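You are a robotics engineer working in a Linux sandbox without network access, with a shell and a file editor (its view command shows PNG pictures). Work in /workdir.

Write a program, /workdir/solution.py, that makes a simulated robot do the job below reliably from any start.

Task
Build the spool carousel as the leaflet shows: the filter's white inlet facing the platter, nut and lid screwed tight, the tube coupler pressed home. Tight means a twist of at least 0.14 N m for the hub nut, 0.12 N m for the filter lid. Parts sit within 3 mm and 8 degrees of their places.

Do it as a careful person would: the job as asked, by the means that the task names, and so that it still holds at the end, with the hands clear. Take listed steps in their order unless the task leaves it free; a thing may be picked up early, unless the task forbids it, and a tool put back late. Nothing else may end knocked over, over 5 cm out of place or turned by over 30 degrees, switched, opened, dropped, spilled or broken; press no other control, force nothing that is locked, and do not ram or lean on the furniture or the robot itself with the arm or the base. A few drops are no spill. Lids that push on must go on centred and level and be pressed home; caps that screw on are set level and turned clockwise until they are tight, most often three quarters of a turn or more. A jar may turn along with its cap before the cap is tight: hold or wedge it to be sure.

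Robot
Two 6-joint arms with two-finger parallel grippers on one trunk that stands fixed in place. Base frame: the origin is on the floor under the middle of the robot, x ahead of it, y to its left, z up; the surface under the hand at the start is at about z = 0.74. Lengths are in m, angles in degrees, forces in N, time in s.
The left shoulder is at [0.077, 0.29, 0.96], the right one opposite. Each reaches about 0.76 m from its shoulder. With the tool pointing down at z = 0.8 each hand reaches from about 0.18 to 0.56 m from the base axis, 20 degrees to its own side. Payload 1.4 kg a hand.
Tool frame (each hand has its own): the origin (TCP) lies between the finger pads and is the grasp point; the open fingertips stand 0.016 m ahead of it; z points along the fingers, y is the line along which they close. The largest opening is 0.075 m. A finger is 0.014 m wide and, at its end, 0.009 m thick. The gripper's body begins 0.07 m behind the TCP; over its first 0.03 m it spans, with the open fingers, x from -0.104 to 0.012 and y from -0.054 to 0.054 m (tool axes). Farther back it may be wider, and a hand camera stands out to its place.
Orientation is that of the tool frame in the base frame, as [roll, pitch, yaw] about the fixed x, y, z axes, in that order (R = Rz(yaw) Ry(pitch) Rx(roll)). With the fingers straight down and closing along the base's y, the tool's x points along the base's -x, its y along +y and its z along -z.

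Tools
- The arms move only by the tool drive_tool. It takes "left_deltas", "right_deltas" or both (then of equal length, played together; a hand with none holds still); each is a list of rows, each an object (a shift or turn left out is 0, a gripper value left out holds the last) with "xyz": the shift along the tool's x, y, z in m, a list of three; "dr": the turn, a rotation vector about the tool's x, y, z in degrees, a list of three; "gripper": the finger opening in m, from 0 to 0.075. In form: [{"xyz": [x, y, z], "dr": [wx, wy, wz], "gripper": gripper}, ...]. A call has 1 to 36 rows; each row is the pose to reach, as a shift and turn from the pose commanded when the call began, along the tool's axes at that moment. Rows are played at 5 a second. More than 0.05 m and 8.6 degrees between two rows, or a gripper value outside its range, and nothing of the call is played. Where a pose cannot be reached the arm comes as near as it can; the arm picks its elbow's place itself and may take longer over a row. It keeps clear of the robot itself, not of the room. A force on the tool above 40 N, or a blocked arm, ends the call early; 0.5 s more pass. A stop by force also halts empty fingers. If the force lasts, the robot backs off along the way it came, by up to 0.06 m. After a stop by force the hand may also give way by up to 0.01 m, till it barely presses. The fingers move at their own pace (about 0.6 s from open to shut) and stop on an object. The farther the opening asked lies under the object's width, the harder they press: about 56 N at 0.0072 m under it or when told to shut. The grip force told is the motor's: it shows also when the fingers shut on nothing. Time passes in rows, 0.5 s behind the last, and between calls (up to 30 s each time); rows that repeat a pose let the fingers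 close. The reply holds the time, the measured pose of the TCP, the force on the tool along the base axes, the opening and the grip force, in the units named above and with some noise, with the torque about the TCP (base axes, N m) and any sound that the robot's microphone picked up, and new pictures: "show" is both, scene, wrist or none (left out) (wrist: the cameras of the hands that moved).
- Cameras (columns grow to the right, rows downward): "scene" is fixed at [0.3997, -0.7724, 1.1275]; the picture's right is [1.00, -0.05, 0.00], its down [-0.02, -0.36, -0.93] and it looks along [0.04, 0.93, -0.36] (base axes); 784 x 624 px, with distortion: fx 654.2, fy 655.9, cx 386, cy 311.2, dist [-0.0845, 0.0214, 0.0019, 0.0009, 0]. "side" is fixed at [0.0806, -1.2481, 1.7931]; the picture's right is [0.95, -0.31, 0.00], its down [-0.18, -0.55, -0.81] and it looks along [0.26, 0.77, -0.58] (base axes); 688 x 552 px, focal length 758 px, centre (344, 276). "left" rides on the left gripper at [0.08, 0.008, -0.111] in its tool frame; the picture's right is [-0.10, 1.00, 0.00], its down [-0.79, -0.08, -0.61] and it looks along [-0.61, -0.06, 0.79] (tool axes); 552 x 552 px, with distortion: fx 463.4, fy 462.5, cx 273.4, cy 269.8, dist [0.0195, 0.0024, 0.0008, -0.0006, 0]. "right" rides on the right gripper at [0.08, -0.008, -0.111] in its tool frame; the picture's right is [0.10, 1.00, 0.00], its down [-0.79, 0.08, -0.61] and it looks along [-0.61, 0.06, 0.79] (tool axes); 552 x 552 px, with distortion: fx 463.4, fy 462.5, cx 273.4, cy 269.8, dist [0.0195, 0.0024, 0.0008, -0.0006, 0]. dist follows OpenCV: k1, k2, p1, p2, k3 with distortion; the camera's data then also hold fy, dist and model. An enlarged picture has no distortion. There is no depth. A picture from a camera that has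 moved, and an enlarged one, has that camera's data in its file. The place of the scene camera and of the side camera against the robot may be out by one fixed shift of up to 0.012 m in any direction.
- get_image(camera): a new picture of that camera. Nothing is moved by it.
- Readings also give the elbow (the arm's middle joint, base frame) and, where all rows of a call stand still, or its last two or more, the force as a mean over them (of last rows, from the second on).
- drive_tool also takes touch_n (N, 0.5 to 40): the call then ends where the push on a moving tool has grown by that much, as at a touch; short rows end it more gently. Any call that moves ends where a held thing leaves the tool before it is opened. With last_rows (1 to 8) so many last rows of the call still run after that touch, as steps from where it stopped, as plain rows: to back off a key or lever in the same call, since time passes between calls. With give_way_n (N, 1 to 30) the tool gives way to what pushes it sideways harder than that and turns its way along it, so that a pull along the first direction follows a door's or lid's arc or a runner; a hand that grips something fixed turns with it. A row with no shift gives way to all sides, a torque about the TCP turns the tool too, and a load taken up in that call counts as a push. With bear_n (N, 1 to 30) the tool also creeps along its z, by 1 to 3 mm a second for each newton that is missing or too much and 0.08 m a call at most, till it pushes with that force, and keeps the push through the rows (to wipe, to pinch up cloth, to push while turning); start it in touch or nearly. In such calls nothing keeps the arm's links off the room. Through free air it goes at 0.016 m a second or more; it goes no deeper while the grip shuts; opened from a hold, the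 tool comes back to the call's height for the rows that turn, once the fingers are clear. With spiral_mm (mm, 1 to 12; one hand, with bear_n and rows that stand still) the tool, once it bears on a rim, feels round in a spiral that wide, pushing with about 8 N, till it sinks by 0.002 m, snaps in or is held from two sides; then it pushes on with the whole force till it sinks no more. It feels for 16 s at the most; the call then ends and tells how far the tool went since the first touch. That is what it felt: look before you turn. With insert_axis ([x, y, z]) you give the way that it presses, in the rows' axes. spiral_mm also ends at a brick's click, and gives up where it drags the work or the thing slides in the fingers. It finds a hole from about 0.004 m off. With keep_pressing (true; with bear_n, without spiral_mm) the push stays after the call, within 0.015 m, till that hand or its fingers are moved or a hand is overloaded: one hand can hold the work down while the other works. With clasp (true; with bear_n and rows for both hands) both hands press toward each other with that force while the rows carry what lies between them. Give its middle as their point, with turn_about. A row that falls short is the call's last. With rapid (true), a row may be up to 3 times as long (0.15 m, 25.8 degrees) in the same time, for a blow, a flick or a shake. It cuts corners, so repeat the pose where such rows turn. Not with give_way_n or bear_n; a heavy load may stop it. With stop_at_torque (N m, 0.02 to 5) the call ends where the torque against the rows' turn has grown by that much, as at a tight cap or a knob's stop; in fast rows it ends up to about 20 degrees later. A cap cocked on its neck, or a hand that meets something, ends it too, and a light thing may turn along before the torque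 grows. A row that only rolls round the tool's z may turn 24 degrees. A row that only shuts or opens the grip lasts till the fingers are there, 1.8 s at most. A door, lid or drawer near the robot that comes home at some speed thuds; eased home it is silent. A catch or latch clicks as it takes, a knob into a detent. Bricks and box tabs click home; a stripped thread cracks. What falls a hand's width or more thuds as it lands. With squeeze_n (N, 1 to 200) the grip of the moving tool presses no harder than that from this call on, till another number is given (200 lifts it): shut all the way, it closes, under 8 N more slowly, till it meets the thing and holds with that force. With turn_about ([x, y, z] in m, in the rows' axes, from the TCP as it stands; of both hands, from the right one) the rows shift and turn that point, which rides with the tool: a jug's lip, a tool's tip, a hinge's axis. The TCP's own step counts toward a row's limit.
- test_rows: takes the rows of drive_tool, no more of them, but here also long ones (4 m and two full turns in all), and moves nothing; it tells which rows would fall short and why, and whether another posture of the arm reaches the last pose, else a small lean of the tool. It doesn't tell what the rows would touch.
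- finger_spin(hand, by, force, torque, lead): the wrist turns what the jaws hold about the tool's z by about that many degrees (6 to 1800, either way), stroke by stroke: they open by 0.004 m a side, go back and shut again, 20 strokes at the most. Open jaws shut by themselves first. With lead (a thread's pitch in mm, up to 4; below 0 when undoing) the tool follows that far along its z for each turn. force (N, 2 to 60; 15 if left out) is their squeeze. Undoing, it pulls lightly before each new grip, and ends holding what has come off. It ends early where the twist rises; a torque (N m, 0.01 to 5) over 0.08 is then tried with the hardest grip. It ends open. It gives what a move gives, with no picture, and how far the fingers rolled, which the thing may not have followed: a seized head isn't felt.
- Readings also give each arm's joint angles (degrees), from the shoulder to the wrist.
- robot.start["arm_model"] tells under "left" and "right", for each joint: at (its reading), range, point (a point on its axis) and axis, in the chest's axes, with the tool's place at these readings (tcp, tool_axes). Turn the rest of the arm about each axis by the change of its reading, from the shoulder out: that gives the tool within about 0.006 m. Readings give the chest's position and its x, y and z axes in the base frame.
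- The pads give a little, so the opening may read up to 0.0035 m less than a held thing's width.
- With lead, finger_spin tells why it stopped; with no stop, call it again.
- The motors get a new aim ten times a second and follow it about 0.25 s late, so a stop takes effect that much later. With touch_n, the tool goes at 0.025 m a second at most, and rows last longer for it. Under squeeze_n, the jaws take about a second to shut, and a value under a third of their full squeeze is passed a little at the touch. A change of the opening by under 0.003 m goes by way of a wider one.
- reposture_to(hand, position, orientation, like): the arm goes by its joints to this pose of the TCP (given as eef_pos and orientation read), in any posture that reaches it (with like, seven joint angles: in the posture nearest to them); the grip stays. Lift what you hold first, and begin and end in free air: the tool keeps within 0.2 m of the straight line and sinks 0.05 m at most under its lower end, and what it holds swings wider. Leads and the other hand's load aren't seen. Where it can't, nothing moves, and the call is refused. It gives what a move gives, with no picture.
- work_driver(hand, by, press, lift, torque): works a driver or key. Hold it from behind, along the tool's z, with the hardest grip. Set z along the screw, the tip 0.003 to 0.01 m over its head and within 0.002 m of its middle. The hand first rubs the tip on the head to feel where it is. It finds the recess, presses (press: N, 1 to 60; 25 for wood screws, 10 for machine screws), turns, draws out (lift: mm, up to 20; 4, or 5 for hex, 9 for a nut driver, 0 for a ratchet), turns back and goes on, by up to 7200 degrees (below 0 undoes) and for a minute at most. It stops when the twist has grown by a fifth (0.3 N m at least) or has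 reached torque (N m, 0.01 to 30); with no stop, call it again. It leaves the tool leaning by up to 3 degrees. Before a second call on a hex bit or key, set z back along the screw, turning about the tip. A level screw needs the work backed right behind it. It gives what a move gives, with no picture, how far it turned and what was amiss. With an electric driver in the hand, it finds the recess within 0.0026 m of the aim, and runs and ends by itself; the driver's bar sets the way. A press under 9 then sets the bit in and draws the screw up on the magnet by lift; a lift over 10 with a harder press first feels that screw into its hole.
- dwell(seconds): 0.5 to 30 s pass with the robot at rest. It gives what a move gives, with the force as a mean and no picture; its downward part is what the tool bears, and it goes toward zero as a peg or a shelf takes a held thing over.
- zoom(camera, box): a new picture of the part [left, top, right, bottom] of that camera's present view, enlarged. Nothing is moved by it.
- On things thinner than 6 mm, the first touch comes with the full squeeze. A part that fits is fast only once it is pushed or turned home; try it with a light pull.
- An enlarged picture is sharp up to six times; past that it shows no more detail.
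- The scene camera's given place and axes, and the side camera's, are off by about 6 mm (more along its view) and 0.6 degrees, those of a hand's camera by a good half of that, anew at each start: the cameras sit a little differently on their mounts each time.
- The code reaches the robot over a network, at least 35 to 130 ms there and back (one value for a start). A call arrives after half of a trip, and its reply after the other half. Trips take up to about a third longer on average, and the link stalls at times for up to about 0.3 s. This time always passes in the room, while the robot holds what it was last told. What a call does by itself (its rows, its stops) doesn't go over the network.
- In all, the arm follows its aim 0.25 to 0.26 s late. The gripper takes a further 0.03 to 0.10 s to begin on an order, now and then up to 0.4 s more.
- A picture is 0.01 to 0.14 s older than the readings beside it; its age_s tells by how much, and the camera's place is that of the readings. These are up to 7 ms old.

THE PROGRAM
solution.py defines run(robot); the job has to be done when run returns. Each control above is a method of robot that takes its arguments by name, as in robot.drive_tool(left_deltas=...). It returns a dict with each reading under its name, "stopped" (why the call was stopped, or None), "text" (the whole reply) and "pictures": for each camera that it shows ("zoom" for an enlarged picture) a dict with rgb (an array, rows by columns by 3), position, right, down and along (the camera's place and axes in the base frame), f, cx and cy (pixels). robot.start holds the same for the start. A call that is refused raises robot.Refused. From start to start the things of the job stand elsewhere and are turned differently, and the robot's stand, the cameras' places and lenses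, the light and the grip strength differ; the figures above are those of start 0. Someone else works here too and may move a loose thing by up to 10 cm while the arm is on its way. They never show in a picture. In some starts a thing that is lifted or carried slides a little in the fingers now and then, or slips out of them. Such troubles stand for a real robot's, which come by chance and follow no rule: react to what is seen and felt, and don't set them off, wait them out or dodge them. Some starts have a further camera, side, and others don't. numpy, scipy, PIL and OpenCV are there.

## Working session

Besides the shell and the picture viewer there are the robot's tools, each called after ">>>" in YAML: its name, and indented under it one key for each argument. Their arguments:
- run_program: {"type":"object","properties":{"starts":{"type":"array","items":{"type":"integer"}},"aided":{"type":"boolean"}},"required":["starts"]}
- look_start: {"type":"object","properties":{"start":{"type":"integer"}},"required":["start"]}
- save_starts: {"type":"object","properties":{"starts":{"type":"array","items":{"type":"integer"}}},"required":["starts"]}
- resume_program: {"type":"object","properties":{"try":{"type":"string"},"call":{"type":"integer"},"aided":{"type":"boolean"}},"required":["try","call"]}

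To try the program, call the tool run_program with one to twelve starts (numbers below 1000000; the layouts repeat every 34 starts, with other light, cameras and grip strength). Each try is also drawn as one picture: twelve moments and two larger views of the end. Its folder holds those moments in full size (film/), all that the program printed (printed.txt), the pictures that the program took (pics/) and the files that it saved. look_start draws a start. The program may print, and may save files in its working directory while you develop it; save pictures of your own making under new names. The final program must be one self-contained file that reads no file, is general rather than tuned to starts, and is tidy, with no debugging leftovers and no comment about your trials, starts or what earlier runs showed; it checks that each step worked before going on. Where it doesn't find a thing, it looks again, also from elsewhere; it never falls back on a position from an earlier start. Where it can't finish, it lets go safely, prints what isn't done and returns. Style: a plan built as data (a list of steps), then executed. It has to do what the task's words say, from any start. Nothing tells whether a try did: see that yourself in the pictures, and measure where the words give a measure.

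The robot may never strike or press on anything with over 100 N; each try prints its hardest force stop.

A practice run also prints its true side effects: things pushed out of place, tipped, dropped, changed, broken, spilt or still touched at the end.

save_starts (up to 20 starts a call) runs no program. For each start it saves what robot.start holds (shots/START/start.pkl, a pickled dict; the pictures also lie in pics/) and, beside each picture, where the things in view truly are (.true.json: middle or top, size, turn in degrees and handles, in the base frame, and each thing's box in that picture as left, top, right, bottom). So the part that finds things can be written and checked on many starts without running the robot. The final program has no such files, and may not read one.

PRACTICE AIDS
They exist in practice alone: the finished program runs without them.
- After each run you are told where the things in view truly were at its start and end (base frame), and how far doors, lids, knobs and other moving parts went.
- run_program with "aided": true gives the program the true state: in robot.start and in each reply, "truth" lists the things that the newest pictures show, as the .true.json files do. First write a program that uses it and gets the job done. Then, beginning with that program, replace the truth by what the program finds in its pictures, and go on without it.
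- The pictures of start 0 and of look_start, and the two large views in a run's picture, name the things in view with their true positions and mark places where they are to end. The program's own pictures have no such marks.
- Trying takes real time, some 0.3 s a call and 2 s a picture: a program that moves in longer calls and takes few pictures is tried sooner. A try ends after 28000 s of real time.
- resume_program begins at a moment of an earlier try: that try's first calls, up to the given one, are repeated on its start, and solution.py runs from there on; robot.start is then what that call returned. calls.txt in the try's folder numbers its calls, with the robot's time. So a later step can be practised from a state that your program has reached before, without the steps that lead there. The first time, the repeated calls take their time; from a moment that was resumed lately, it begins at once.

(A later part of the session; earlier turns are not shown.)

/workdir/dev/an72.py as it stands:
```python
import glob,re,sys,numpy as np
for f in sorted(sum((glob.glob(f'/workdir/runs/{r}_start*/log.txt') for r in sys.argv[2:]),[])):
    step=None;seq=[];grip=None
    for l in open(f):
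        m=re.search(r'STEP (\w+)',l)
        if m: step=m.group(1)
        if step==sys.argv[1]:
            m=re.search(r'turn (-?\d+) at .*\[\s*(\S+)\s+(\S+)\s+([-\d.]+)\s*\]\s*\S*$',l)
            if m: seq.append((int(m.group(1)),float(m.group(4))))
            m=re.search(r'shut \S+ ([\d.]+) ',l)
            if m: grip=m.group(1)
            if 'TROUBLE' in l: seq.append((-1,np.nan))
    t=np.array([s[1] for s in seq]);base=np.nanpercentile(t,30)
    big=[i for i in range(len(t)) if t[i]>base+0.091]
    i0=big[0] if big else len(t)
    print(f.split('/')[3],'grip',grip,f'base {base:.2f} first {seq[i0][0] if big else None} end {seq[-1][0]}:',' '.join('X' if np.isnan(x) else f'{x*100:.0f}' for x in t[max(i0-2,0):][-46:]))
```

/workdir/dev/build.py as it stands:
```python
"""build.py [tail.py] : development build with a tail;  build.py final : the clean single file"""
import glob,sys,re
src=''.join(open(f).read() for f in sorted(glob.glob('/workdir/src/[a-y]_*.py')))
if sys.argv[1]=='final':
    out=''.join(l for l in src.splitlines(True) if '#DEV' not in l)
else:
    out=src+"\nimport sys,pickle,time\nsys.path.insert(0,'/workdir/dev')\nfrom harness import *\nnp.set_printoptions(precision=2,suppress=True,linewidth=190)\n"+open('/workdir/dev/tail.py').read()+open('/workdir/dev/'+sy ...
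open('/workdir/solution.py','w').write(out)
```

View /workdir/tmp/m.png

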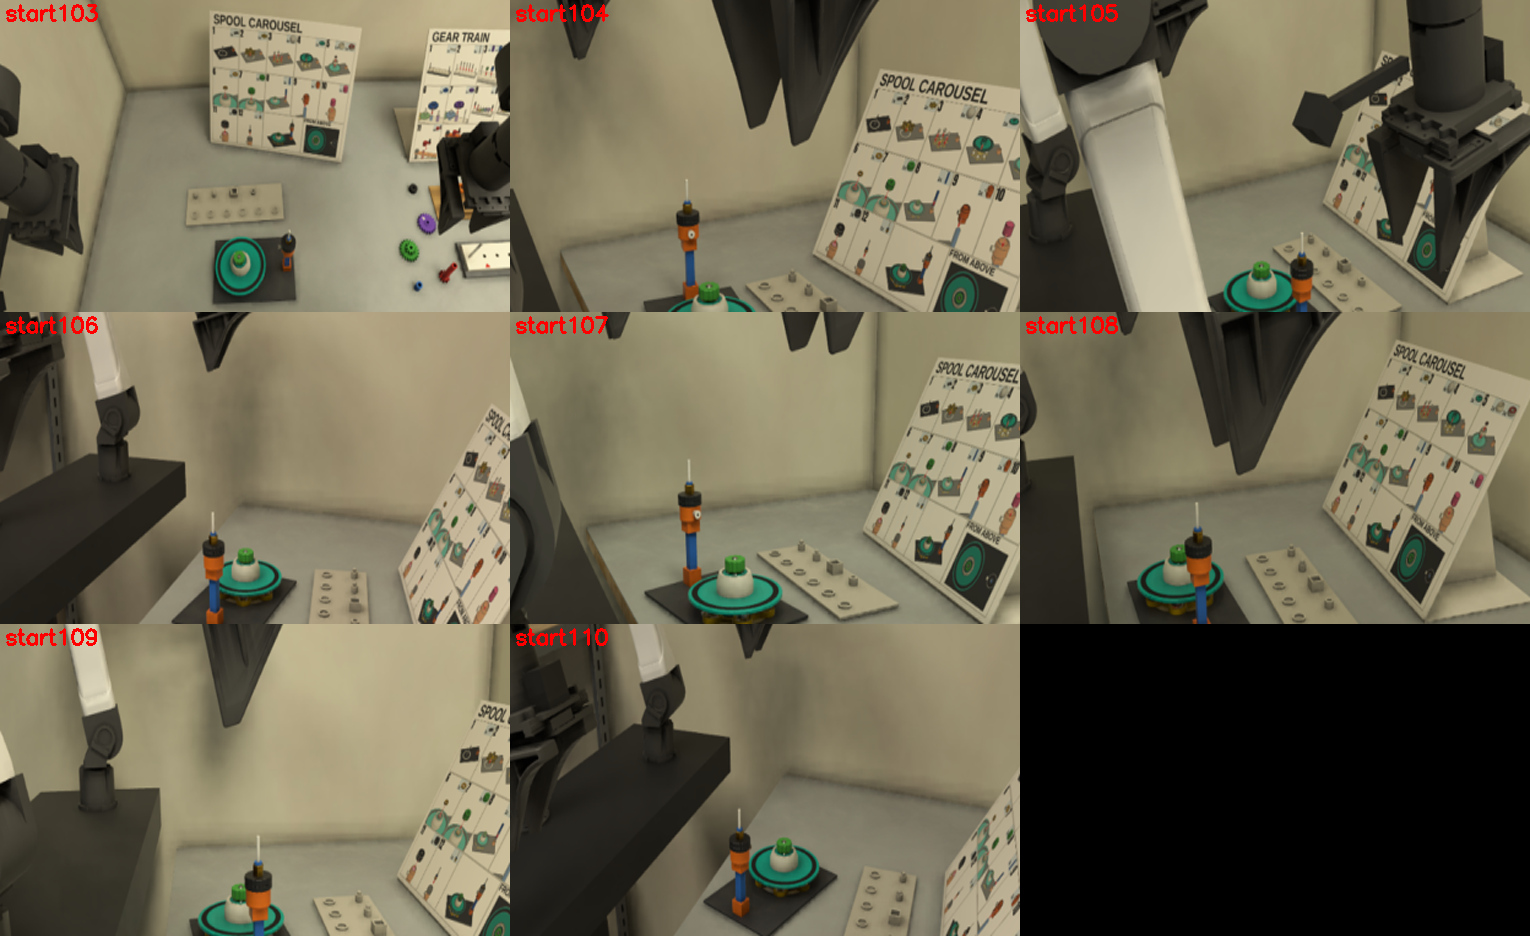

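```bash
cd /workdir && grep -n " turn " runs/040_start103/log.txt | sed -n '1p;50,70p' | cut -c1-150; diff old/src_039/l_screwing.py src/l_screwing.py; grep -c . runs/040_start103/log.txt; ls runs | grep -E '^04'
```

```text
314:[321]   turn 40 at -40 [1.77 1.03 5.21] [5.  5.5 3.1] [0.08 0.14 0.03] head pan, tilt: [-2.3, 61.0]
379:[412]   turn 1817 at -89 [ 2.57 -0.63  0.44] [3.8 4.7 2.6] [ 0.15 -0.12  0.06] head pan, tilt: [-2.3, 61.0]
380:[413]   turn 1857 at -129 [ 2.17 -2.12  0.51] [4.6 4.  2.9] [-0.07 -0.04  0.1 ] head pan, tilt: [-2.3, 61.0]
381:[414]   turn 1873 at -145 [ 1.71 -2.44  0.57] [4.4 2.3 3.7] [-0.07 -0.01  0.04] head pan, tilt: [-2.3, 61.0]
384:[420]   turn 1913 at 31 [-0.9  -0.04 -0.91] [-3.9 -5.7  2.6] [ 0.2  -0.04  0.02] head pan, tilt: [-2.3, 61.0]
385:[421]   turn 1953 at -9 [ 0.02  0.57 -1.23] [-4.4 -4.1  3.2] [0.11 0.   0.05] head pan, tilt: [-2.3, 61.0]
386:[422]   turn 1993 at -49 [ 0.94 -0.12 -0.76] [4.8 4.7 4. ] [-0.03  0.12  0.05] head pan, tilt: [-2.3, 61.0]
387:[423]   turn 2001 at -57 [ 1.12 -0.23 -0.8 ] [5.5 4.5 2.8] [0.08 0.15 0.07] head pan, tilt: [-2.3, 61.0]
388:[424]   turn 2009 at -65 [ 1.24 -0.17 -0.72] [5.4 5.4 3.4] [0.12 0.   0.06] head pan, tilt: [-2.3, 61.0]
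389:[425]   turn 2017 at -73 [ 1.37 -0.28 -0.71] [4.9 6.4 2.4] [-0.05  0.13  0.08] head pan, tilt: [-2.3, 61.0]
390:[426]   turn 2025 at -81 [ 1.15 -1.09 -1.09] [-1.7 -1.2  2.1] [0.11 0.05 0.01] head pan, tilt: [-2.3, 61.0]
391:[427]   turn 2033 at -89 [ 1.51 -0.6  -1.17] [1.6 1.7 3. ] [ 0.21 -0.05  0.04] head pan, tilt: [-2.3, 61.0]
392:[428]   turn 2041 at -97 [ 1.55 -0.79 -1.09] [4.2 4.5 4. ] [ 0.   -0.05  0.05] head pan, tilt: [-2.3, 61.0]
393:[429]   turn 2049 at -105 [ 1.6  -0.91 -1.1 ] [3.1 4.4 2.9] [ 0.13 -0.12  0.04] head pan, tilt: [-2.3, 61.0]
394:[430]   turn 2057 at -113 [ 1.61 -0.58 -1.09] [4.5 4.  4.1] [ 0.08 -0.15  0.07] head pan, tilt: [-2.3, 61.0]
395:[431]   turn 2065 at -121 [ 1.35 -0.66 -0.97] [3.3 4.  3.6] [ 0.   -0.09  0.02] head pan, tilt: [-2.3, 61.0]
396:[432]   turn 2073 at -129 [ 1.34 -1.31 -0.86] [4.9 3.2 3.2] [ 0.02 -0.01  0.06] head pan, tilt: [-2.3, 61.0]
397:[433]   turn 2081 at -137 [ 1.2  -1.56 -0.88] [4.  2.8 3.9] [-0.04 -0.02  0.08] head pan, tilt: [-2.3, 61.0]
398:[434]   turn 2089 at -145 [ 1.26 -1.83 -0.88] [4.1 2.2 3.4] [-0.07 -0.08  0.02] head pan, tilt: [-2.3, 61.0]
401:[440]   turn 2097 at 63 [-1.13 -1.   -0.43] [-2.8 -4.2  3.2] [0.02 0.   0.06] head pan, tilt: [-2.3, 61.0]
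402:[441]   turn 2105 at 55 [-1.21 -0.75 -0.74] [-4.3 -5.5  3.6] [ 0.18 -0.15  0.07] head pan, tilt: [-2.3, 61.0]
403:[442]   turn 2113 at 47 [-1.39 -0.57 -0.86] [-3.9 -4.7  3.3] [-0.06  0.16  0.08] head pan, tilt: [-2.3, 61.0]
81,82c81,85
<         """Turns till the twist is well over what counts as tight, or stays over it. Tells whether it came to that."""
<         part, thread, torques = self.load.part, self.thread, [self.WRIST_FRICTION] * 8
---
>         """Turns till the twist is well over what counts as tight, or keeps coming out over it. Tells whether it came to that.
> 
>         The twist is the torque beyond what the long strokes take while the thread runs freely.
>         """
>         part, thread, idle, torques = self.load.part, self.thread, [self.WRIST_FRICTION] * 8, [0.0]
84,85c87,88
<             twists = (np.array(torques[-8:]) - np.percentile(torques, 30)) / thread.twist
<             if twists[-1] > 3 or twists[-2:].min() > 2 or twists.min() > 1.3:
---
>             twists = (np.array(torques[-24:]) - np.median(idle)) / thread.twist
>             if twists[-1] > 3 or twists[-2:].min() > 2 or (twists > 1.3).sum() >= 10:
88a92,93
>             if by == 40:
>                 idle.append(torques[-1])
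607
040_start103
040_start104
040_start105
040_start106
040_start107
040_start108
040_start109
040_start110
```

```bash
cd /workdir && sed -i 's/\\s\*\\\]\\s\*\\S\*\$/\\s*\\][^\\]]*(head.*)?$/' dev/an72.py && sed -i "s/for l in open(f):/for l in open(f):\n        l=l.split('head pan')[0]/" dev/an72.py && python3 dev/an72.py nut 040; python3 dev/an72.py lid 040; awk '/STEP nut/{p=1} /turn 40 /{p=0} p' runs/040_start110/log.txt | cut -c1-150 | head -60
```

```text
040_start103 grip 37.0 base 0.06 first 2145 end 2168: 12 12 16 26 27 29 32 38 45 37
040_start104 grip 37.5 base 0.07 first 2144 end 2171: 9 8 18 23 24 25 24 32 25 27 42 48 45
040_start105 grip 32.9 base 0.07 first 2152 end 2179: 5 15 20 22 27 31 29 25 27 35 36 44 44
040_start106 grip 36.1 base 0.05 first 2149 end 2181: 4 9 16 20 25 25 22 27 27 31 48 51 37
040_start107 grip 32.7 base 0.06 first 2146 end 2172: 8 10 19 15 29 26 30 32 40 38 33
040_start108 grip 35.6 base 0.06 first 2146 end 2167: 8 10 22 25 23 26 34 31 42 46 48
040_start109 grip 32.8 base 0.06 first 2144 end 2179: 6 6 16 22 22 24 34 31 37 30 31 36 41 41
040_start110 grip 36.6 base 0.05 first 2149 end 2167: 5 9 18 28 27 28 27 41 36 26
040_start103 grip 21.1 base 0.07 first 723 end 738: 10 16 17 17 24 25 28 28 26 25 27 19 28 38 41 23 11 9 6 0 0
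040_start104 grip 21.3 base 0.08 first 732 end 741: 7 12 19 18 23 20 23 26 29 25 34 41 19 6 3 -5 -7
040_start105 grip 27.3 base 0.09 first 726 end 744: 16 17 20 24 24 26 26 26 28 33 29 26 17 26 4 3 -6 -4
040_start106 grip 25.9 base 0.08 first 734 end 734: 14 17 26 25 24 26 25 33 34 17 9 6 -2 -5
040_start107 grip 26.3 base 0.06 first 725 end 734: 9 11 16 18 16 24 25 26 23 28 36 40 20 14 3 -2 -4
040_start108 grip 20.5 base 0.06 first 723 end 732: 8 12 18 16 20 23 27 24 27 29 29 32 42 24 13 5 4 -4 -5
040_start109 grip 21.2 base 0.08 first 733 end 742: 7 14 22 22 23 23 27 24 18 23 30 42 41 22 9 10 2 -4 1
040_start110 grip 22.4 base 0.06 first 728 end 740: 7 9 19 20 25 20 26 24 30 28 21 20 33 36 20 11 5 2 -1 -4
[320] STEP nut t 644.0
[324]   measure nut 0.80 0.99 50 (0.8 0.5 -0.5 | -0.1 -0.1 -1.6)
[324] nut right 3.38 at 608 -50 759 yaw 28 pitch 35 VIA [0.3  0.02]
[326]   measure nut 0.00 0.00 50 (-7.0 -15.5 0.0 | 0.0 -0.0 -14.4)
[326]   measure nut 0.00 0.00 50 (-8.9 -8.1 5.2 | 20.0 2.6 -14.2)
[329] found nut 0.66 [542.35 -69.48 740.  ] 
[329] TROUBLE the nut was not where it had been seen
[331] STEP nut t 667.6
[331] nut left 6.05 at 537 -66 760 yaw -37 pitch 35 
[335]   measure nut 0.56 0.95 50 (0.3 -0.3 -0.5 | 0.2 0.4 -7.6)
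[335]   measure nut 0.39 0.85 50 (-1.7 5.6 5.2 | 11.4 -11.4 8.5)
[335]   grasp 6.00 at 536 -62 759 yaw -41 pitch 35
[338]   measure nut 0.62 0.96 49 (0.3 0.9 -0.8 | 0.1 0.1 -0.5)
[338]   measure nut 0.32 0.75 50 (-7.3 10.9 4.5 | 18.9 4.4 -13.1)
[338]   grasp 5.99 at 536 -61 758 yaw -41 pitch 34
[339]   down [-0.04  0.17 -0.41] q3 58
[340]   shut 26.6 36.6 [ 0.76 -0.5   1.68]
[341]   put 4.07 at 376 187 849 yaw 30 pitch 35
[343]   held 0.72 47 (1.8 -0.1 0.1 | -0.3 0.2 -0.4)
[343]   slid 0.88 46 (4.3 -0.5 -0.9 | -0.2 -0.4 -0.0)
[343]   base 0.85 27 (-1.0 0.5 0.2 | 0.2 -0.2 -0.1) z 0.1
[343]   close 0.91 43 (-0.9 -0.4 0.6 | -0.0 0.0 0.0)
[344]   settled [-0.61  0.18 18.6 ]
[346]   held 0.88 47 (0.3 -0.2 -0.1 | 0.1 -0.3 0.2)
[346]   base 0.87 24 (0.9 0.2 -1.0 | -0.1 0.1 -0.1) z -0.3
[346]   before [-0.28  0.17 18.51] q3 130
[347]   sunk to 6: [ 3.38 -1.2  11.47] [ 0.1 -1.1  5.6] 
[348]   bear 6 [ 3.05 -1.17 11.62]
[349]   bear 3 [ 2.78 -0.92 11.75]
[349]   MISS
[351]   held 0.87 47 (1.8 0.1 -0.5 | 0.2 0.2 0.7)
[351]   base 0.86 29 (2.3 0.3 -0.2 | -0.1 -0.1 0.2) z 0.4
[351]   close 0.80 44 (-0.2 -0.2 0.2 | -0.1 0.1 -0.1)
[352]   settled [ 0.6   0.14 18.95]
[354]   held 0.89 48 (1.6 0.3 -0.6 | 0.1 0.4 0.4)
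[354]   base 0.92 24 (-0.8 0.9 -0.7 | 0.2 0.2 -0.1) z -0.1
[354]   before [ 0.3   0.2  18.82] q3 130
[355]   sunk to 6: [0.77 1.31 6.64] [0.7 0.3 1.7] 
[356]   bear 6 [0.11 1.8  6.48]
[357]   bear 3 [0.64 1.06 6.74]
[357]   range (np.int64(45), np.int64(-145)) [ 28.72  14.32 130.99  17.62 117.84  56.83]
```

```bash
cd /workdir && python3 dev/build.py final && python3 dev/lint.py; wc -l solution.py; grep -n -i -E "DEV|log\(|show\(|open\(|pickle|trial|start [0-9]|debug|truth|run [0-9]" solution.py; grep -n "print(" solution.py; sed -n 1,45p solution.py; grep -n "^ *#" solution.py | grep -v -- "-----"
```

```text
unused def run
unused local edges eye
undefined set()
unused attrs set()
2716 lines 135786 bytes; >120: 61  >130: 0  >140: 0 130
[]
2716 solution.py
912:    def deviation(self, q, slack):
917:        return self.true.forward(self.q + self.deviation(self.q, self.slack))
929:        return q - self.deviation(q - self.offsets, 0)
938:        tool = self.true.forward(q + self.deviation(q, slack))
1105:    Gives the base's pose and by how many standard deviations each sighting misses it.
1116:            angles = q + arm.deviation(q, slack)
2713:        print(f'Stopped: {mishap}.')
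2716:    print('Not fitted: ' + ', '.join(step.kind for step in fitter.left) + '.' if fitter.left else 'The carousel is built.')
"""Builds the spool carousel with two soft arms that are guided by their hand cameras.

The arms first calibrate themselves on the carousel's base plate and survey the table. Then the
steps of PLAN are carried out in order: each part is found, picked up, measured in the fingers,
lined up with its place, put there and checked in a fresh picture.

Lengths are in metres and angles in radians unless a name or a docstring says otherwise.
"""
from collections import Counter
from contextlib import suppress
from dataclasses import dataclass, replace
from itertools import combinations, product

import cv2
import numpy as np
from scipy.spatial import ConvexHull
from scipy.spatial.transform import Rotation

MM = 1e-3
DEG = np.pi / 180
TABLE = 0.74
UP = np.array([0.0, 0.0, 1.0])


class Trouble(Exception):
    """Something did not go as it should; the step may be tried again."""


# ---------------------------------------------------------------------------------------------
# Poses
# ---------------------------------------------------------------------------------------------

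def rot(vector):
    """Rotation matrix of a rotation vector."""
    return cv2.Rodrigues(np.array(vector, float))[0]


def rotvec(R):
    return Rotation.from_matrix(R[:3, :3]).as_rotvec()


def pose(R=None, p=(0, 0, 0)):
    T = np.eye(4)
    if R is not None:
        T[:3, :3] = R
30:# Poses
121:# Kinematics
198:# Solids. They are given in mm. Each tells its edges as seen from an eye (points, directions and
199:# weights), a sample of its surface, and which rays it blocks.
410:# The kit. Each part has its origin in the middle of its underside; the base has it under the axle.
521:# In the order in which they are searched for: what has been found helps to find the rest.
543:# Pictures
805:# The hand and the arm
874:    # Rows: joint offsets, flex per N m of weight, play, the shoulder's step and the hand's step.
891:    # Readings and calibration
935:    # Pictures
961:    # Motion
1055:# Calibration
1130:# Finding things
1433:# Keeping clear of things
1576:# The bench: the arms, and what they have seen
1579:# Where the left hand goes to look over the table (x, y, z, yaw and pitch in degrees); the right one mirrors it.
1582:# Until it has been seen, the table is taken to be covered with things, and with taller ones at the back.
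1612:    # Getting about
1677:    # Getting to know the table
1778:    # Keeping track
1861:# Choosing how to hold a part
1957:# Taking parts up and setting them down
2246:# Screwing
2349:# Fitting parts
2398:    # Lining up
2453:    # Putting in
2548:    # Checking
2597:    # Carrying out a step
2688:# The plan
```

```bash
cd /workdir && cp solution.py old/final_041.py
```

```text
(no output)
```

>>> run_program:
  starts: [111,112,113,114,115,116,117,118]

```text
start 111: the program ran to its end; ended at 1268 s after 670 calls; force stops 0; side effects: none; picture: runs/041_start111/film.png
truly, at the start (base frame, m): carousel base middle [0.327, -0.017, 0.773], turned -91.0 degrees; ball cage middle [0.284, 0.216, 0.749], turned -96.0 degrees; steel ball middle [0.221, -0.126, 0.749], turned 101.0 degrees; steel ball middle [0.309, -0.284, 0.749], turned -62.0 degrees; steel ball middle [0.57, 0.158, 0.749], turned -70.0 degrees; steel ball middle [0.584, -0.099, 0.749], turned 77.0 degrees; steel ball middle [0.214, -0.058, 0.749], turned -24.0 degrees; steel ball middle [0.413, -0.297, 0.749], turned -37.0 degrees; spool platter middle [0.469, 0.276, 0.753], turned -79.0 degrees; ball bearing middle [0.516, 0.105, 0.759], turned -90.0 degrees; hub adapter middle [0.305, -0.215, 0.751], turned -87.0 degrees; brass washer middle [0.516, 0.05, 0.757], turned -90.0 degrees; filter post middle [0.516, -0.01, 0.786], turned -90.0 degrees; filter housing middle [0.387, -0.2, 0.759], turned 82.0 degrees; felt wiper middle [0.447, -0.2, 0.749], turned 31.0 degrees; hub nut middle [0.228, -0.252, 0.746], turned 34.0 degrees
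truly, at the end (base frame, m): carousel base middle [0.327, -0.017, 0.773], turned -91.0 degrees; ball cage middle [0.328, 0.017, 0.755], turned -141.0 degrees; steel ball middle [0.322, 0.058, 0.755], turned 136.0 degrees; steel ball middle [0.367, 0.001, 0.755], turned -54.0 degrees; steel ball middle [0.295, -0.011, 0.755], turned -145.0 degrees; steel ball middle [0.334, -0.025, 0.755], turned 31.0 degrees; steel ball middle [0.289, 0.032, 0.755], turned 113.0 degrees; steel ball middle [0.36, 0.043, 0.755], turned 13.0 degrees; spool platter middle [0.328, 0.017, 0.778], turned -119.0 degrees; ball bearing middle [0.328, 0.017, 0.787], turned 156.0 degrees; hub adapter middle [0.328, 0.017, 0.78], turned -69.0 degrees; brass washer middle [0.328, 0.017, 0.792], turned 102.0 degrees; filter post middle [0.325, -0.103, 0.786], turned 88.0 degrees; filter housing middle [0.326, -0.099, 0.831], turned -94.0 degrees; felt wiper middle [0.325, -0.103, 0.839], turned 53.0 degrees; hub nut middle [0.328, 0.017, 0.8], turned 137.0 degrees
The carousel is built.

start 112: the program ran to its end; ended at 1156 s after 609 calls; force stops 0; side effects: none; picture: runs/041_start112/film.png
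truly, at the start (base frame, m): carousel base middle [0.315, 0.081, 0.773], turned -90.0 degrees; ball cage middle [0.297, 0.373, 0.749], turned 137.0 degrees; steel ball middle [0.564, 0.096, 0.749], turned -91.0 degrees; steel ball middle [0.207, 0.124, 0.749], turned 139.0 degrees; steel ball middle [0.317, -0.084, 0.749], turned -128.0 degrees; steel ball middle [0.533, -0.12, 0.749], turned 139.0 degrees; steel ball middle [0.365, -0.253, 0.749], turned 76.0 degrees; steel ball middle [0.37, 0.22, 0.749], turned 126.0 degrees; spool platter middle [0.462, 0.341, 0.753], turned -90.0 degrees; ball bearing middle [0.516, 0.205, 0.759], turned -90.0 degrees; hub adapter middle [0.317, -0.165, 0.751], turned -6.0 degrees; brass washer middle [0.516, 0.15, 0.757], turned -90.0 degrees; filter post middle [0.516, 0.09, 0.786], turned -90.0 degrees; filter housing middle [0.234, -0.168, 0.759], turned -175.0 degrees; felt wiper middle [0.379, -0.202, 0.749], turned 112.0 degrees; hub nut middle [0.242, -0.102, 0.746], turned -27.0 degrees
truly, at the end (base frame, m): carousel base middle [0.342, 0.07, 0.773], turned -90.0 degrees; ball cage middle [0.342, 0.104, 0.755], turned 79.0 degrees; steel ball middle [0.335, 0.062, 0.755], turned 128.0 degrees; steel ball middle [0.351, 0.145, 0.755], turned -153.0 degrees; steel ball middle [0.382, 0.117, 0.755], turned -94.0 degrees; steel ball middle [0.303, 0.091, 0.755], turned -96.0 degrees; steel ball middle [0.311, 0.131, 0.755], turned -146.0 degrees; steel ball middle [0.374, 0.076, 0.755], turned 98.0 degrees; spool platter middle [0.342, 0.104, 0.778], turned -135.0 degrees; ball bearing middle [0.342, 0.104, 0.787], turned -135.0 degrees; hub adapter middle [0.342, 0.104, 0.78], turned 103.0 degrees; brass washer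 middle [0.342, 0.104, 0.792], turned -170.0 degrees; filter post middle [0.342, -0.016, 0.786], turned 179.0 degrees; filter housing middle [0.342, -0.012, 0.831], turned -93.0 degrees; felt wiper middle [0.342, -0.016, 0.839], turned 162.0 degrees; hub nut middle [0.342, 0.104, 0.8], turned -54.0 degrees
The carousel is built.

start 113: the program ran to its end; ended at 1224 s after 645 calls; force stops 0; side effects: none; picture: runs/041_start113/film.png
truly, at the start (base frame, m): carousel base middle [0.306, -0.024, 0.773], turned -177.0 degrees; ball cage middle [0.295, 0.269, 0.749], turned -153.0 degrees; steel ball middle [0.486, -0.18, 0.749], turned 59.0 degrees; steel ball middle [0.3, -0.137, 0.749], turned -64.0 degrees; steel ball middle [0.263, 0.114, 0.749], turned 82.0 degrees; steel ball middle [0.445, 0.18, 0.749], turned -64.0 degrees; steel ball middle [0.394, 0.157, 0.749], turned 108.0 degrees; steel ball middle [0.377, -0.141, 0.749], turned -156.0 degrees; spool platter middle [0.502, 0.306, 0.753], turned -154.0 degrees; ball bearing middle [0.564, 0.123, 0.759], turned -92.0 degrees; hub adapter middle [0.234, -0.182, 0.751], turned 1.0 degrees; brass washer middle [0.562, 0.068, 0.757], turned -92.0 degrees; filter post middle [0.561, 0.008, 0.786], turned -92.0 degrees; filter housing middle [0.506, -0.286, 0.759], turned 123.0 degrees; felt wiper middle [0.388, -0.235, 0.749], turned 106.0 degrees; hub nut middle [0.429, -0.186, 0.746], turned -148.0 degrees
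truly, at the end (base frame, m): carousel base middle [0.306, -0.024, 0.773], turned -177.0 degrees; ball cage middle [0.34, -0.022, 0.755], turned -177.0 degrees; steel ball middle [0.317, 0.013, 0.755], turned 126.0 degrees; steel ball middle [0.383, -0.02, 0.755], turned -45.0 degrees; steel ball middle [0.298, -0.024, 0.755], turned 6.0 degrees; steel ball middle [0.363, -0.056, 0.755], turned -89.0 degrees; steel ball middle [0.321, -0.059, 0.755], turned 52.0 degrees; steel ball middle [0.358, 0.015, 0.755], turned -152.0 degrees; spool platter middle [0.34, -0.022, 0.778], turned 166.0 degrees; ball bearing middle [0.34, -0.022, 0.787], turned 52.0 degrees; hub adapter middle [0.34, -0.022, 0.78], turned -74.0 degrees; brass washer middle [0.34, -0.022, 0.792], turned 66.0 degrees; filter post middle [0.22, -0.029, 0.786], turned -177.0 degrees; filter housing middle [0.224, -0.029, 0.831], turned -177.0 degrees; felt wiper middle [0.22, -0.029, 0.839], turned 164.0 degrees; hub nut middle [0.34, -0.022, 0.8], turned -68.0 degrees
The carousel is built.

start 114: the program ran to its end; ended at 1147 s after 611 calls; force stops 0; side effects: none; picture: runs/041_start114/film.png
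truly, at the start (base frame, m): carousel base middle [0.288, 0.008, 0.773], turned -89.0 degrees; ball cage middle [0.315, 0.263, 0.749], turned -106.0 degrees; steel ball middle [0.382, -0.178, 0.749], turned -45.0 degrees; steel ball middle [0.37, -0.131, 0.749], turned 20.0 degrees; steel ball middle [0.416, -0.063, 0.749], turned -108.0 degrees; steel ball middle [0.507, 0.16, 0.749], turned -106.0 degrees; steel ball middle [0.529, -0.132, 0.755], turned -124.0 degrees; steel ball middle [0.271, -0.188, 0.749], turned 127.0 degrees; spool platter middle [0.495, 0.331, 0.753], turned -90.0 degrees; ball bearing middle [0.524, 0.104, 0.759], turned -89.0 degrees; hub adapter middle [0.274, -0.253, 0.751], turned -20.0 degrees; brass washer middle [0.525, 0.049, 0.757], turned -89.0 degrees; filter post middle [0.526, -0.011, 0.786], turned -89.0 degrees; filter housing middle [0.458, -0.214, 0.759], turned -4.0 degrees; felt wiper middle [0.42, -0.302, 0.749], turned -105.0 degrees; hub nut middle [0.245, -0.39, 0.746], turned -168.0 degrees
truly, at the end (base frame, m): carousel base middle [0.288, 0.008, 0.773], turned -89.0 degrees; ball cage middle [0.288, 0.041, 0.755], turned -158.0 degrees; steel ball middle [0.327, 0.057, 0.755], turned -40.0 degrees; steel ball middle [0.32, 0.015, 0.755], turned 0.0 degrees; steel ball middle [0.255, 0.067, 0.755], turned -56.0 degrees; steel ball middle [0.249, 0.026, 0.755], turned 176.0 degrees; steel ball middle [0.281, 0.0, 0.755], turned 179.0 degrees; steel ball middle [0.294, 0.082, 0.755], turned 131.0 degrees; spool platter middle [0.288, 0.042, 0.778], turned -157.0 degrees; ball bearing middle [0.288, 0.042, 0.787], turned 140.0 degrees; hub adapter middle [0.289, 0.042, 0.78], turned -23.0 degrees; brass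 washer middle [0.287, 0.041, 0.792], turned 142.0 degrees; filter post middle [0.289, -0.078, 0.786], turned 0.0 degrees; filter housing middle [0.289, -0.074, 0.831], turned -91.0 degrees; felt wiper middle [0.29, -0.078, 0.839], turned -74.0 degrees; hub nut middle [0.288, 0.042, 0.8], turned -136.0 degrees
The carousel is built.

start 115: the program ran to its end; ended at 1215 s after 654 calls; force stops 0; side effects: none; picture: runs/041_start115/film.png
truly, at the start (base frame, m): carousel base middle [0.364, 0.084, 0.773], turned 83.0 degrees; ball cage middle [0.337, 0.404, 0.749], turned 60.0 degrees; steel ball middle [0.393, 0.238, 0.749], turned -15.0 degrees; steel ball middle [0.514, 0.205, 0.755], turned 176.0 degrees; steel ball middle [0.568, -0.234, 0.749], turned 15.0 degrees; steel ball middle [0.591, -0.1, 0.749], turned -110.0 degrees; steel ball middle [0.514, 0.113, 0.755], turned 31.0 degrees; steel ball middle [0.363, -0.187, 0.749], turned -16.0 degrees; spool platter middle [0.495, 0.396, 0.753], turned -4.0 degrees; ball bearing middle [0.566, 0.205, 0.759], turned -90.0 degrees; hub adapter middle [0.333, -0.094, 0.751], turned -101.0 degrees; brass washer middle [0.566, 0.15, 0.757], turned -90.0 degrees; filter post middle [0.566, 0.09, 0.786], turned -90.0 degrees; filter housing middle [0.403, -0.115, 0.759], turned 51.0 degrees; felt wiper middle [0.276, -0.092, 0.749], turned 93.0 degrees; hub nut middle [0.431, -0.058, 0.746], turned -94.0 degrees
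truly, at the end (base frame, m): carousel base middle [0.364, 0.084, 0.773], turned 83.0 degrees; ball cage middle [0.361, 0.051, 0.755], turned 13.0 degrees; steel ball middle [0.389, 0.02, 0.755], turned -39.0 degrees; steel ball middle [0.403, 0.06, 0.755], turned 111.0 degrees; steel ball middle [0.32, 0.042, 0.755], turned 143.0 degrees; steel ball middle [0.348, 0.01, 0.755], turned 175.0 degrees; steel ball middle [0.373, 0.09, 0.755], turned -39.0 degrees; steel ball middle [0.333, 0.082, 0.755], turned 102.0 degrees; spool platter middle [0.36, 0.051, 0.778], turned -78.0 degrees; ball bearing middle [0.36, 0.051, 0.787], turned 138.0 degrees; hub adapter middle [0.36, 0.051, 0.78], turned -70.0 degrees; brass washer middle [0.36, 0.05, 0.792], turned 176.0 degrees; filter post middle [0.375, 0.17, 0.786], turned 82.0 degrees; filter housing middle [0.374, 0.166, 0.831], turned 81.0 degrees; felt wiper middle [0.375, 0.17, 0.839], turned 170.0 degrees; hub nut middle [0.36, 0.051, 0.8], turned -36.0 degrees
The carousel is built.

start 116: the program ran to its end; ended at 1254 s after 698 calls; force stops 0; side effects: none; picture: runs/041_start116/film.png
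truly, at the start (base frame, m): carousel base middle [0.341, 0.077, 0.773], turned -93.0 degrees; ball cage middle [0.372, 0.423, 0.749], turned -88.0 degrees; steel ball middle [0.332, -0.161, 0.749], turned 151.0 degrees; steel ball middle [0.332, -0.115, 0.749], turned -170.0 degrees; steel ball middle [0.541, -0.148, 0.749], turned -19.0 degrees; steel ball middle [0.627, 0.072, 0.749], turned -159.0 degrees; steel ball middle [0.554, -0.034, 0.755], turned 43.0 degrees; steel ball middle [0.574, -0.08, 0.749], turned 121.0 degrees; spool platter middle [0.538, 0.385, 0.753], turned -7.0 degrees; ball bearing middle [0.566, 0.205, 0.759], turned -90.0 degrees; hub adapter middle [0.418, -0.172, 0.751], turned 31.0 degrees; brass washer middle [0.566, 0.15, 0.757], turned -90.0 degrees; filter post middle [0.566, 0.09, 0.786], turned -90.0 degrees; filter housing middle [0.335, -0.222, 0.759], turned 110.0 degrees; felt wiper middle [0.368, -0.105, 0.749], turned 0.0 degrees; hub nut middle [0.47, -0.097, 0.746], turned 44.0 degrees
truly, at the end (base frame, m): carousel base middle [0.341, 0.077, 0.773], turned -93.0 degrees; ball cage middle [0.343, 0.11, 0.755], turned -142.0 degrees; steel ball middle [0.376, 0.136, 0.755], turned -113.0 degrees; steel ball middle [0.382, 0.094, 0.755], turned 158.0 degrees; steel ball middle [0.305, 0.127, 0.755], turned 100.0 degrees; steel ball middle [0.348, 0.069, 0.755], turned -152.0 degrees; steel ball middle [0.337, 0.152, 0.755], turned 133.0 degrees; steel ball middle [0.31, 0.084, 0.755], turned -110.0 degrees; spool platter middle [0.343, 0.111, 0.778], turned 33.0 degrees; ball bearing middle [0.343, 0.111, 0.787], turned -8.0 degrees; hub adapter middle [0.343, 0.111, 0.78], turned 168.0 degrees; brass washer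 middle [0.343, 0.111, 0.792], turned 0.0 degrees; filter post middle [0.336, -0.009, 0.786], turned 177.0 degrees; filter housing middle [0.336, -0.005, 0.831], turned -93.0 degrees; felt wiper middle [0.336, -0.009, 0.839], turned 43.0 degrees; hub nut middle [0.343, 0.111, 0.8], turned 126.0 degrees
The carousel is built.

start 117: the program ran to its end; ended at 1568 s after 714 calls; force stops 0; side effects: st ball3 on the floor; picture: runs/041_start117/film.png
truly, at the start (base frame, m): carousel base middle [0.421, 0.088, 0.773], turned -91.0 degrees; ball cage middle [0.372, 0.402, 0.749], turned 96.0 degrees; steel ball middle [0.674, 0.081, 0.749], turned 39.0 degrees; steel ball middle [0.56, 0.254, 0.749], turned -130.0 degrees; steel ball middle [0.319, 0.265, 0.749], turned -11.0 degrees; steel ball middle [0.478, -0.129, 0.749], turned -147.0 degrees; steel ball middle [0.6, -0.023, 0.755], turned 44.0 degrees; steel ball middle [0.313, 0.063, 0.749], turned -42.0 degrees; spool platter middle [0.541, 0.407, 0.753], turned 141.0 degrees; ball bearing middle [0.599, 0.189, 0.759], turned -91.0 degrees; hub adapter middle [0.387, -0.084, 0.751], turned -18.0 degrees; brass washer middle [0.597, 0.134, 0.757], turned -91.0 degrees; filter post middle [0.596, 0.074, 0.786], turned -91.0 degrees; filter housing middle [0.36, -0.257, 0.759], turned -114.0 degrees; felt wiper middle [0.585, -0.172, 0.749], turned -56.0 degrees; hub nut middle [0.31, -0.073, 0.746], turned -129.0 degrees
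truly, at the end (base frame, m): carousel base middle [0.421, 0.088, 0.773], turned -91.0 degrees; ball cage middle [0.422, 0.121, 0.755], turned 48.0 degrees; steel ball middle [0.394, 0.091, 0.755], turned -38.0 degrees; steel ball middle [0.408, 0.161, 0.755], turned -50.0 degrees; steel ball middle [0.463, 0.113, 0.755], turned -23.0 degrees; steel ball middle [0.139, 0.242, 0.009], turned -31.0 degrees; steel ball middle [0.381, 0.131, 0.755], turned -61.0 degrees; steel ball middle [0.45, 0.152, 0.755], turned -20.0 degrees; spool platter middle [0.541, 0.407, 0.753], turned 141.0 degrees; ball bearing middle [0.598, 0.189, 0.759], turned -91.0 degrees; hub adapter middle [0.387, -0.084, 0.751], turned -18.0 degrees; brass washer middle [0.597, 0.134, 0.757], turned -91.0 degrees; filter post middle [0.394, 0.3, 0.78], turned -90.0 degrees; filter housing middle [0.36, -0.257, 0.759], turned -114.0 degrees; felt wiper middle [0.585, -0.172, 0.749], turned -56.0 degrees; hub nut middle [0.31, -0.073, 0.746], turned -129.0 degrees
Stopped: the ball is not to be seen.
Not fitted: ball, platter, adapter, bearing, washer, nut, post, housing, felt, lid, coupler.

start 118: the program ran to its end; ended at 1300 s after 698 calls; force stops 0; side effects: none; picture: runs/041_start118/film.png
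truly, at the start (base frame, m): carousel base middle [0.291, 0.091, 0.773], turned 99.0 degrees; ball cage middle [0.284, 0.399, 0.749], turned 141.0 degrees; steel ball middle [0.387, 0.449, 0.749], turned 49.0 degrees; steel ball middle [0.409, -0.001, 0.749], turned -37.0 degrees; steel ball middle [0.241, -0.137, 0.749], turned 89.0 degrees; steel ball middle [0.585, 0.057, 0.749], turned -13.0 degrees; steel ball middle [0.239, -0.066, 0.749], turned -85.0 degrees; steel ball middle [0.318, -0.129, 0.749], turned -91.0 degrees; spool platter middle [0.516, 0.325, 0.753], turned -171.0 degrees; ball bearing middle [0.516, 0.205, 0.759], turned -90.0 degrees; hub adapter middle [0.381, -0.105, 0.751], turned -178.0 degrees; brass washer middle [0.516, 0.15, 0.757], turned -90.0 degrees; filter post middle [0.516, 0.09, 0.786], turned -90.0 degrees; filter housing middle [0.258, -0.262, 0.759], turned -17.0 degrees; felt wiper middle [0.414, 0.094, 0.75], turned 82.0 degrees; hub nut middle [0.494, -0.189, 0.746], turned -165.0 degrees
truly, at the end (base frame, m): carousel base middle [0.291, 0.091, 0.773], turned 99.0 degrees; ball cage middle [0.297, 0.058, 0.755], turned 76.0 degrees; steel ball middle [0.328, 0.028, 0.755], turned -17.0 degrees; steel ball middle [0.257, 0.047, 0.755], turned -98.0 degrees; steel ball middle [0.306, 0.099, 0.755], turned 75.0 degrees; steel ball middle [0.287, 0.017, 0.755], turned -49.0 degrees; steel ball middle [0.338, 0.069, 0.755], turned -18.0 degrees; steel ball middle [0.267, 0.088, 0.755], turned -40.0 degrees; spool platter middle [0.297, 0.058, 0.778], turned 101.0 degrees; ball bearing middle [0.296, 0.058, 0.787], turned 162.0 degrees; hub adapter middle [0.296, 0.058, 0.78], turned -119.0 degrees; brass washer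 middle [0.297, 0.058, 0.792], turned 151.0 degrees; filter post middle [0.279, 0.176, 0.786], turned -171.0 degrees; filter housing middle [0.279, 0.172, 0.831], turned 99.0 degrees; felt wiper middle [0.279, 0.176, 0.839], turned 171.0 degrees; hub nut middle [0.297, 0.058, 0.8], turned -93.0 degrees
The carousel is built.
```

```bash
cd /workdir; awk '$2<760 {printf "%s:%s:%s ", $1, int($2), substr($4,1,1)}' runs/041_start117/calls.txt | fold -w 200 | head -20; echo; ls runs/041_start117/pics | grep png | sort -n | head -230 | sed 's/.png//; s/_left/L/; s/_right/R/; s/_zoom/z/' | tr '\n' ' '
```

```text
1:0:r 2:2:d 3:3:r 4:5:d 5:6:r 6:8:d 7:10:d 8:13:d 9:15:d 10:17:d 11:20:d 12:22:d 13:24:d 14:28:d 15:29:r 16:31:d 17:33:d 18:36:d 19:38:d 20:40:d 21:42:d 22:45:d 23:47:d 24:66:d 25:69:d 26:71:d 27:73:d
 28:76:d 29:79:d 30:81:d 31:83:d 32:89:d 33:90:r 34:92:d 35:96:d 36:99:d 37:104:d 38:107:d 39:110:d 40:114:d 41:117:d 42:140:d 43:140:z 44:143:d 45:145:d 46:145:z 47:148:d 48:149:d 49:151:d 50:156:d 5
1:156:z 52:159:d 53:159:g 54:160:z 55:162:d 56:165:d 57:166:d 58:169:d 59:169:z 60:175:d 61:175:z 62:178:d 63:179:d 64:179:z 65:181:d 66:183:d 67:184:d 68:189:d 69:189:z 70:189:z 71:192:d 72:193:g 73:
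193:z 74:193:z 75:195:d 76:196:d 77:198:d 78:198:z 79:199:z 80:203:d 81:204:z 82:206:d 83:208:d 84:208:z 85:209:d 86:211:d 87:212:d 88:214:d 89:216:d 90:217:d 91:221:d 92:222:z 93:222:z 94:225:d 95:22
5:g 96:225:z 97:225:z 98:228:d 99:229:d 100:231:d 101:231:z 102:232:z 103:235:d 104:236:z 105:238:d 106:240:d 107:240:z 108:241:d 109:243:d 110:244:d 111:246:d 112:248:d 113:249:d 114:251:d 115:252:d 
116:256:d 117:256:z 118:256:z 119:260:d 120:260:g 121:260:z 122:260:z 123:263:d 124:264:d 125:266:d 126:266:z 127:267:z 128:274:d 129:274:z 130:277:d 131:278:d 132:278:z 133:280:d 134:281:d 135:283:d 
136:285:d 137:286:d 138:288:d 139:289:d 140:290:d 141:292:d 142:293:d 143:295:d 144:297:d 145:298:d 146:303:d 147:304:r 148:305:d 149:306:d 150:308:d 151:308:z 152:309:z 153:314:d 154:314:z 155:315:z 
156:319:d 157:319:z 158:320:z 159:325:d 160:325:z 161:326:z 162:328:d 163:331:d 164:339:d 165:342:d 166:344:d 167:347:d 168:349:d 169:351:d 170:353:d 171:356:d 172:358:d 173:362:d 174:363:r 175:365:d 
176:367:d 177:370:d 178:372:d 179:374:d 180:376:d 181:379:d 182:381:d 183:386:d 184:386:r 185:392:d 186:392:z 187:395:d 188:396:d 189:396:z 190:398:d 191:399:d 192:401:d 193:402:d 194:404:d 195:406:d 
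196:412:d 197:412:z 198:413:z 199:417:d 200:418:d 201:418:g 202:418:z 203:419:z 204:422:d 205:423:d 206:424:d 207:425:z 208:426:z 209:432:d 210:433:r 211:437:d 212:437:z 213:440:d 214:442:d 215:445:d 
216:448:d 217:451:d 218:453:d 219:455:d 220:458:d 221:460:d 222:462:d 223:465:d 224:468:d 225:469:r 226:472:d 227:474:d 228:476:d 229:478:d 230:481:d 231:483:d 232:485:d 233:488:d 234:492:d 235:492:r 
236:495:d 237:497:d 238:500:d 239:502:d 240:504:d 241:506:d 242:509:d 243:511:d 244:515:d 245:516:r 246:519:d 247:521:d 248:523:d 249:525:d 250:528:d 251:530:d 252:533:d 253:535:d 254:539:d 255:540:r 
256:542:d 257:545:d 258:547:d 259:549:d 260:552:d 261:554:d 262:556:d 263:559:d 264:562:d 265:563:r 266:566:d 267:568:d 268:570:d 269:572:d 270:575:d 271:577:d 272:579:d 273:582:d 274:584:d 275:585:d 
276:585:z 277:587:z 278:590:d 279:590:z 280:592:z 281:595:d 282:595:z 283:597:z 284:603:d 285:604:z 286:605:z 287:610:d 288:610:z 289:616:d 290:616:z 291:622:d 292:623:d 293:623:z 294:628:d 295:630:d 
296:631:d 297:636:d 298:637:z 299:638:d 300:640:d 301:641:d 302:643:d 303:646:d 304:647:z 305:650:d 306:651:d 307:651:z 308:654:d 309:656:d 310:661:d 311:664:d 312:666:d 313:669:d 314:671:d 315:674:d 
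316:676:d 317:678:d 318:681:d 319:685:d 320:685:r 321:688:d 322:690:d 323:693:d 324:695:d 325:697:d 326:699:d 327:702:d 328:704:d 329:708:d 330:709:r 331:711:d 332:713:d 333:716:d 334:718:d 335:721:d 
336:723:d 337:725:d 338:728:d 339:732:d 340:733:r 341:735:d 342:737:d 343:740:d 344:742:d 345:744:d 346:747:d 347:749:d 348:752:d 349:756:d 350:757:r 351:759:d 
000L 000R 000_scene 000_side 007L 008L 010L 011L 012L 014L 015L 016L 020R 022R 023R 024R 026R 027R 028R 030R 031R 033R 034R 036R 037R 039R 040R 041R 046L 047L 049L 050L 052L 053L 054L 056L 057L 059z 062z 067L 069z 071L 072z 077L 078z 079L 081z 084z 089L 090z 091z 093L 094z 095z 099L 100z 101z 102L 103z 107z 115L 116z 117z 119L 120z 121z 125L 126z 127z 128L 129z 132z 142L 144z 145z 147L 148z 149z 152L 153z 154z 155L 157z 160z 175L 180L 181z 182z 183L 184z 185z 186L 187z 188z 189L 191z 192z 193L 194L 195L 196L 198L 199L 200L 201L 202L 203L 204L 208R 209R 210R 211R 212R 213R 214R 215R 219L 220z 223z 231L 232z 233z 236L 237z 238z 241L 243z 244z 247R 248z 249R 250R 251R 252R 254R 255R 256R 257R 258R 259R 260R 263L 264L 266L 267L 268L 269L 270L 271L 274R 275R 276R 278R 279R 280R 281R 282R 285L 286L 287L 288L 289L 291L 292L 293L 296R 297R 298R 299R 300R 301R 302R 304R 307L 308L 309L 310L 311L 312L 313L 314L 316L 317z 318z 320L 321z 322z 323L 324z 325z 326L 327z 328z 329L 330z 331L 332z 336z 340L 341z 345L 346L 347z 350z 351L 352L 354L 355L 356L 357L 358L 359L 360L 361L 362L 365R 366R 367R 369R 370R 371R 372R 373R 376L 377L 378L 379L 380L 381L 382L 
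```

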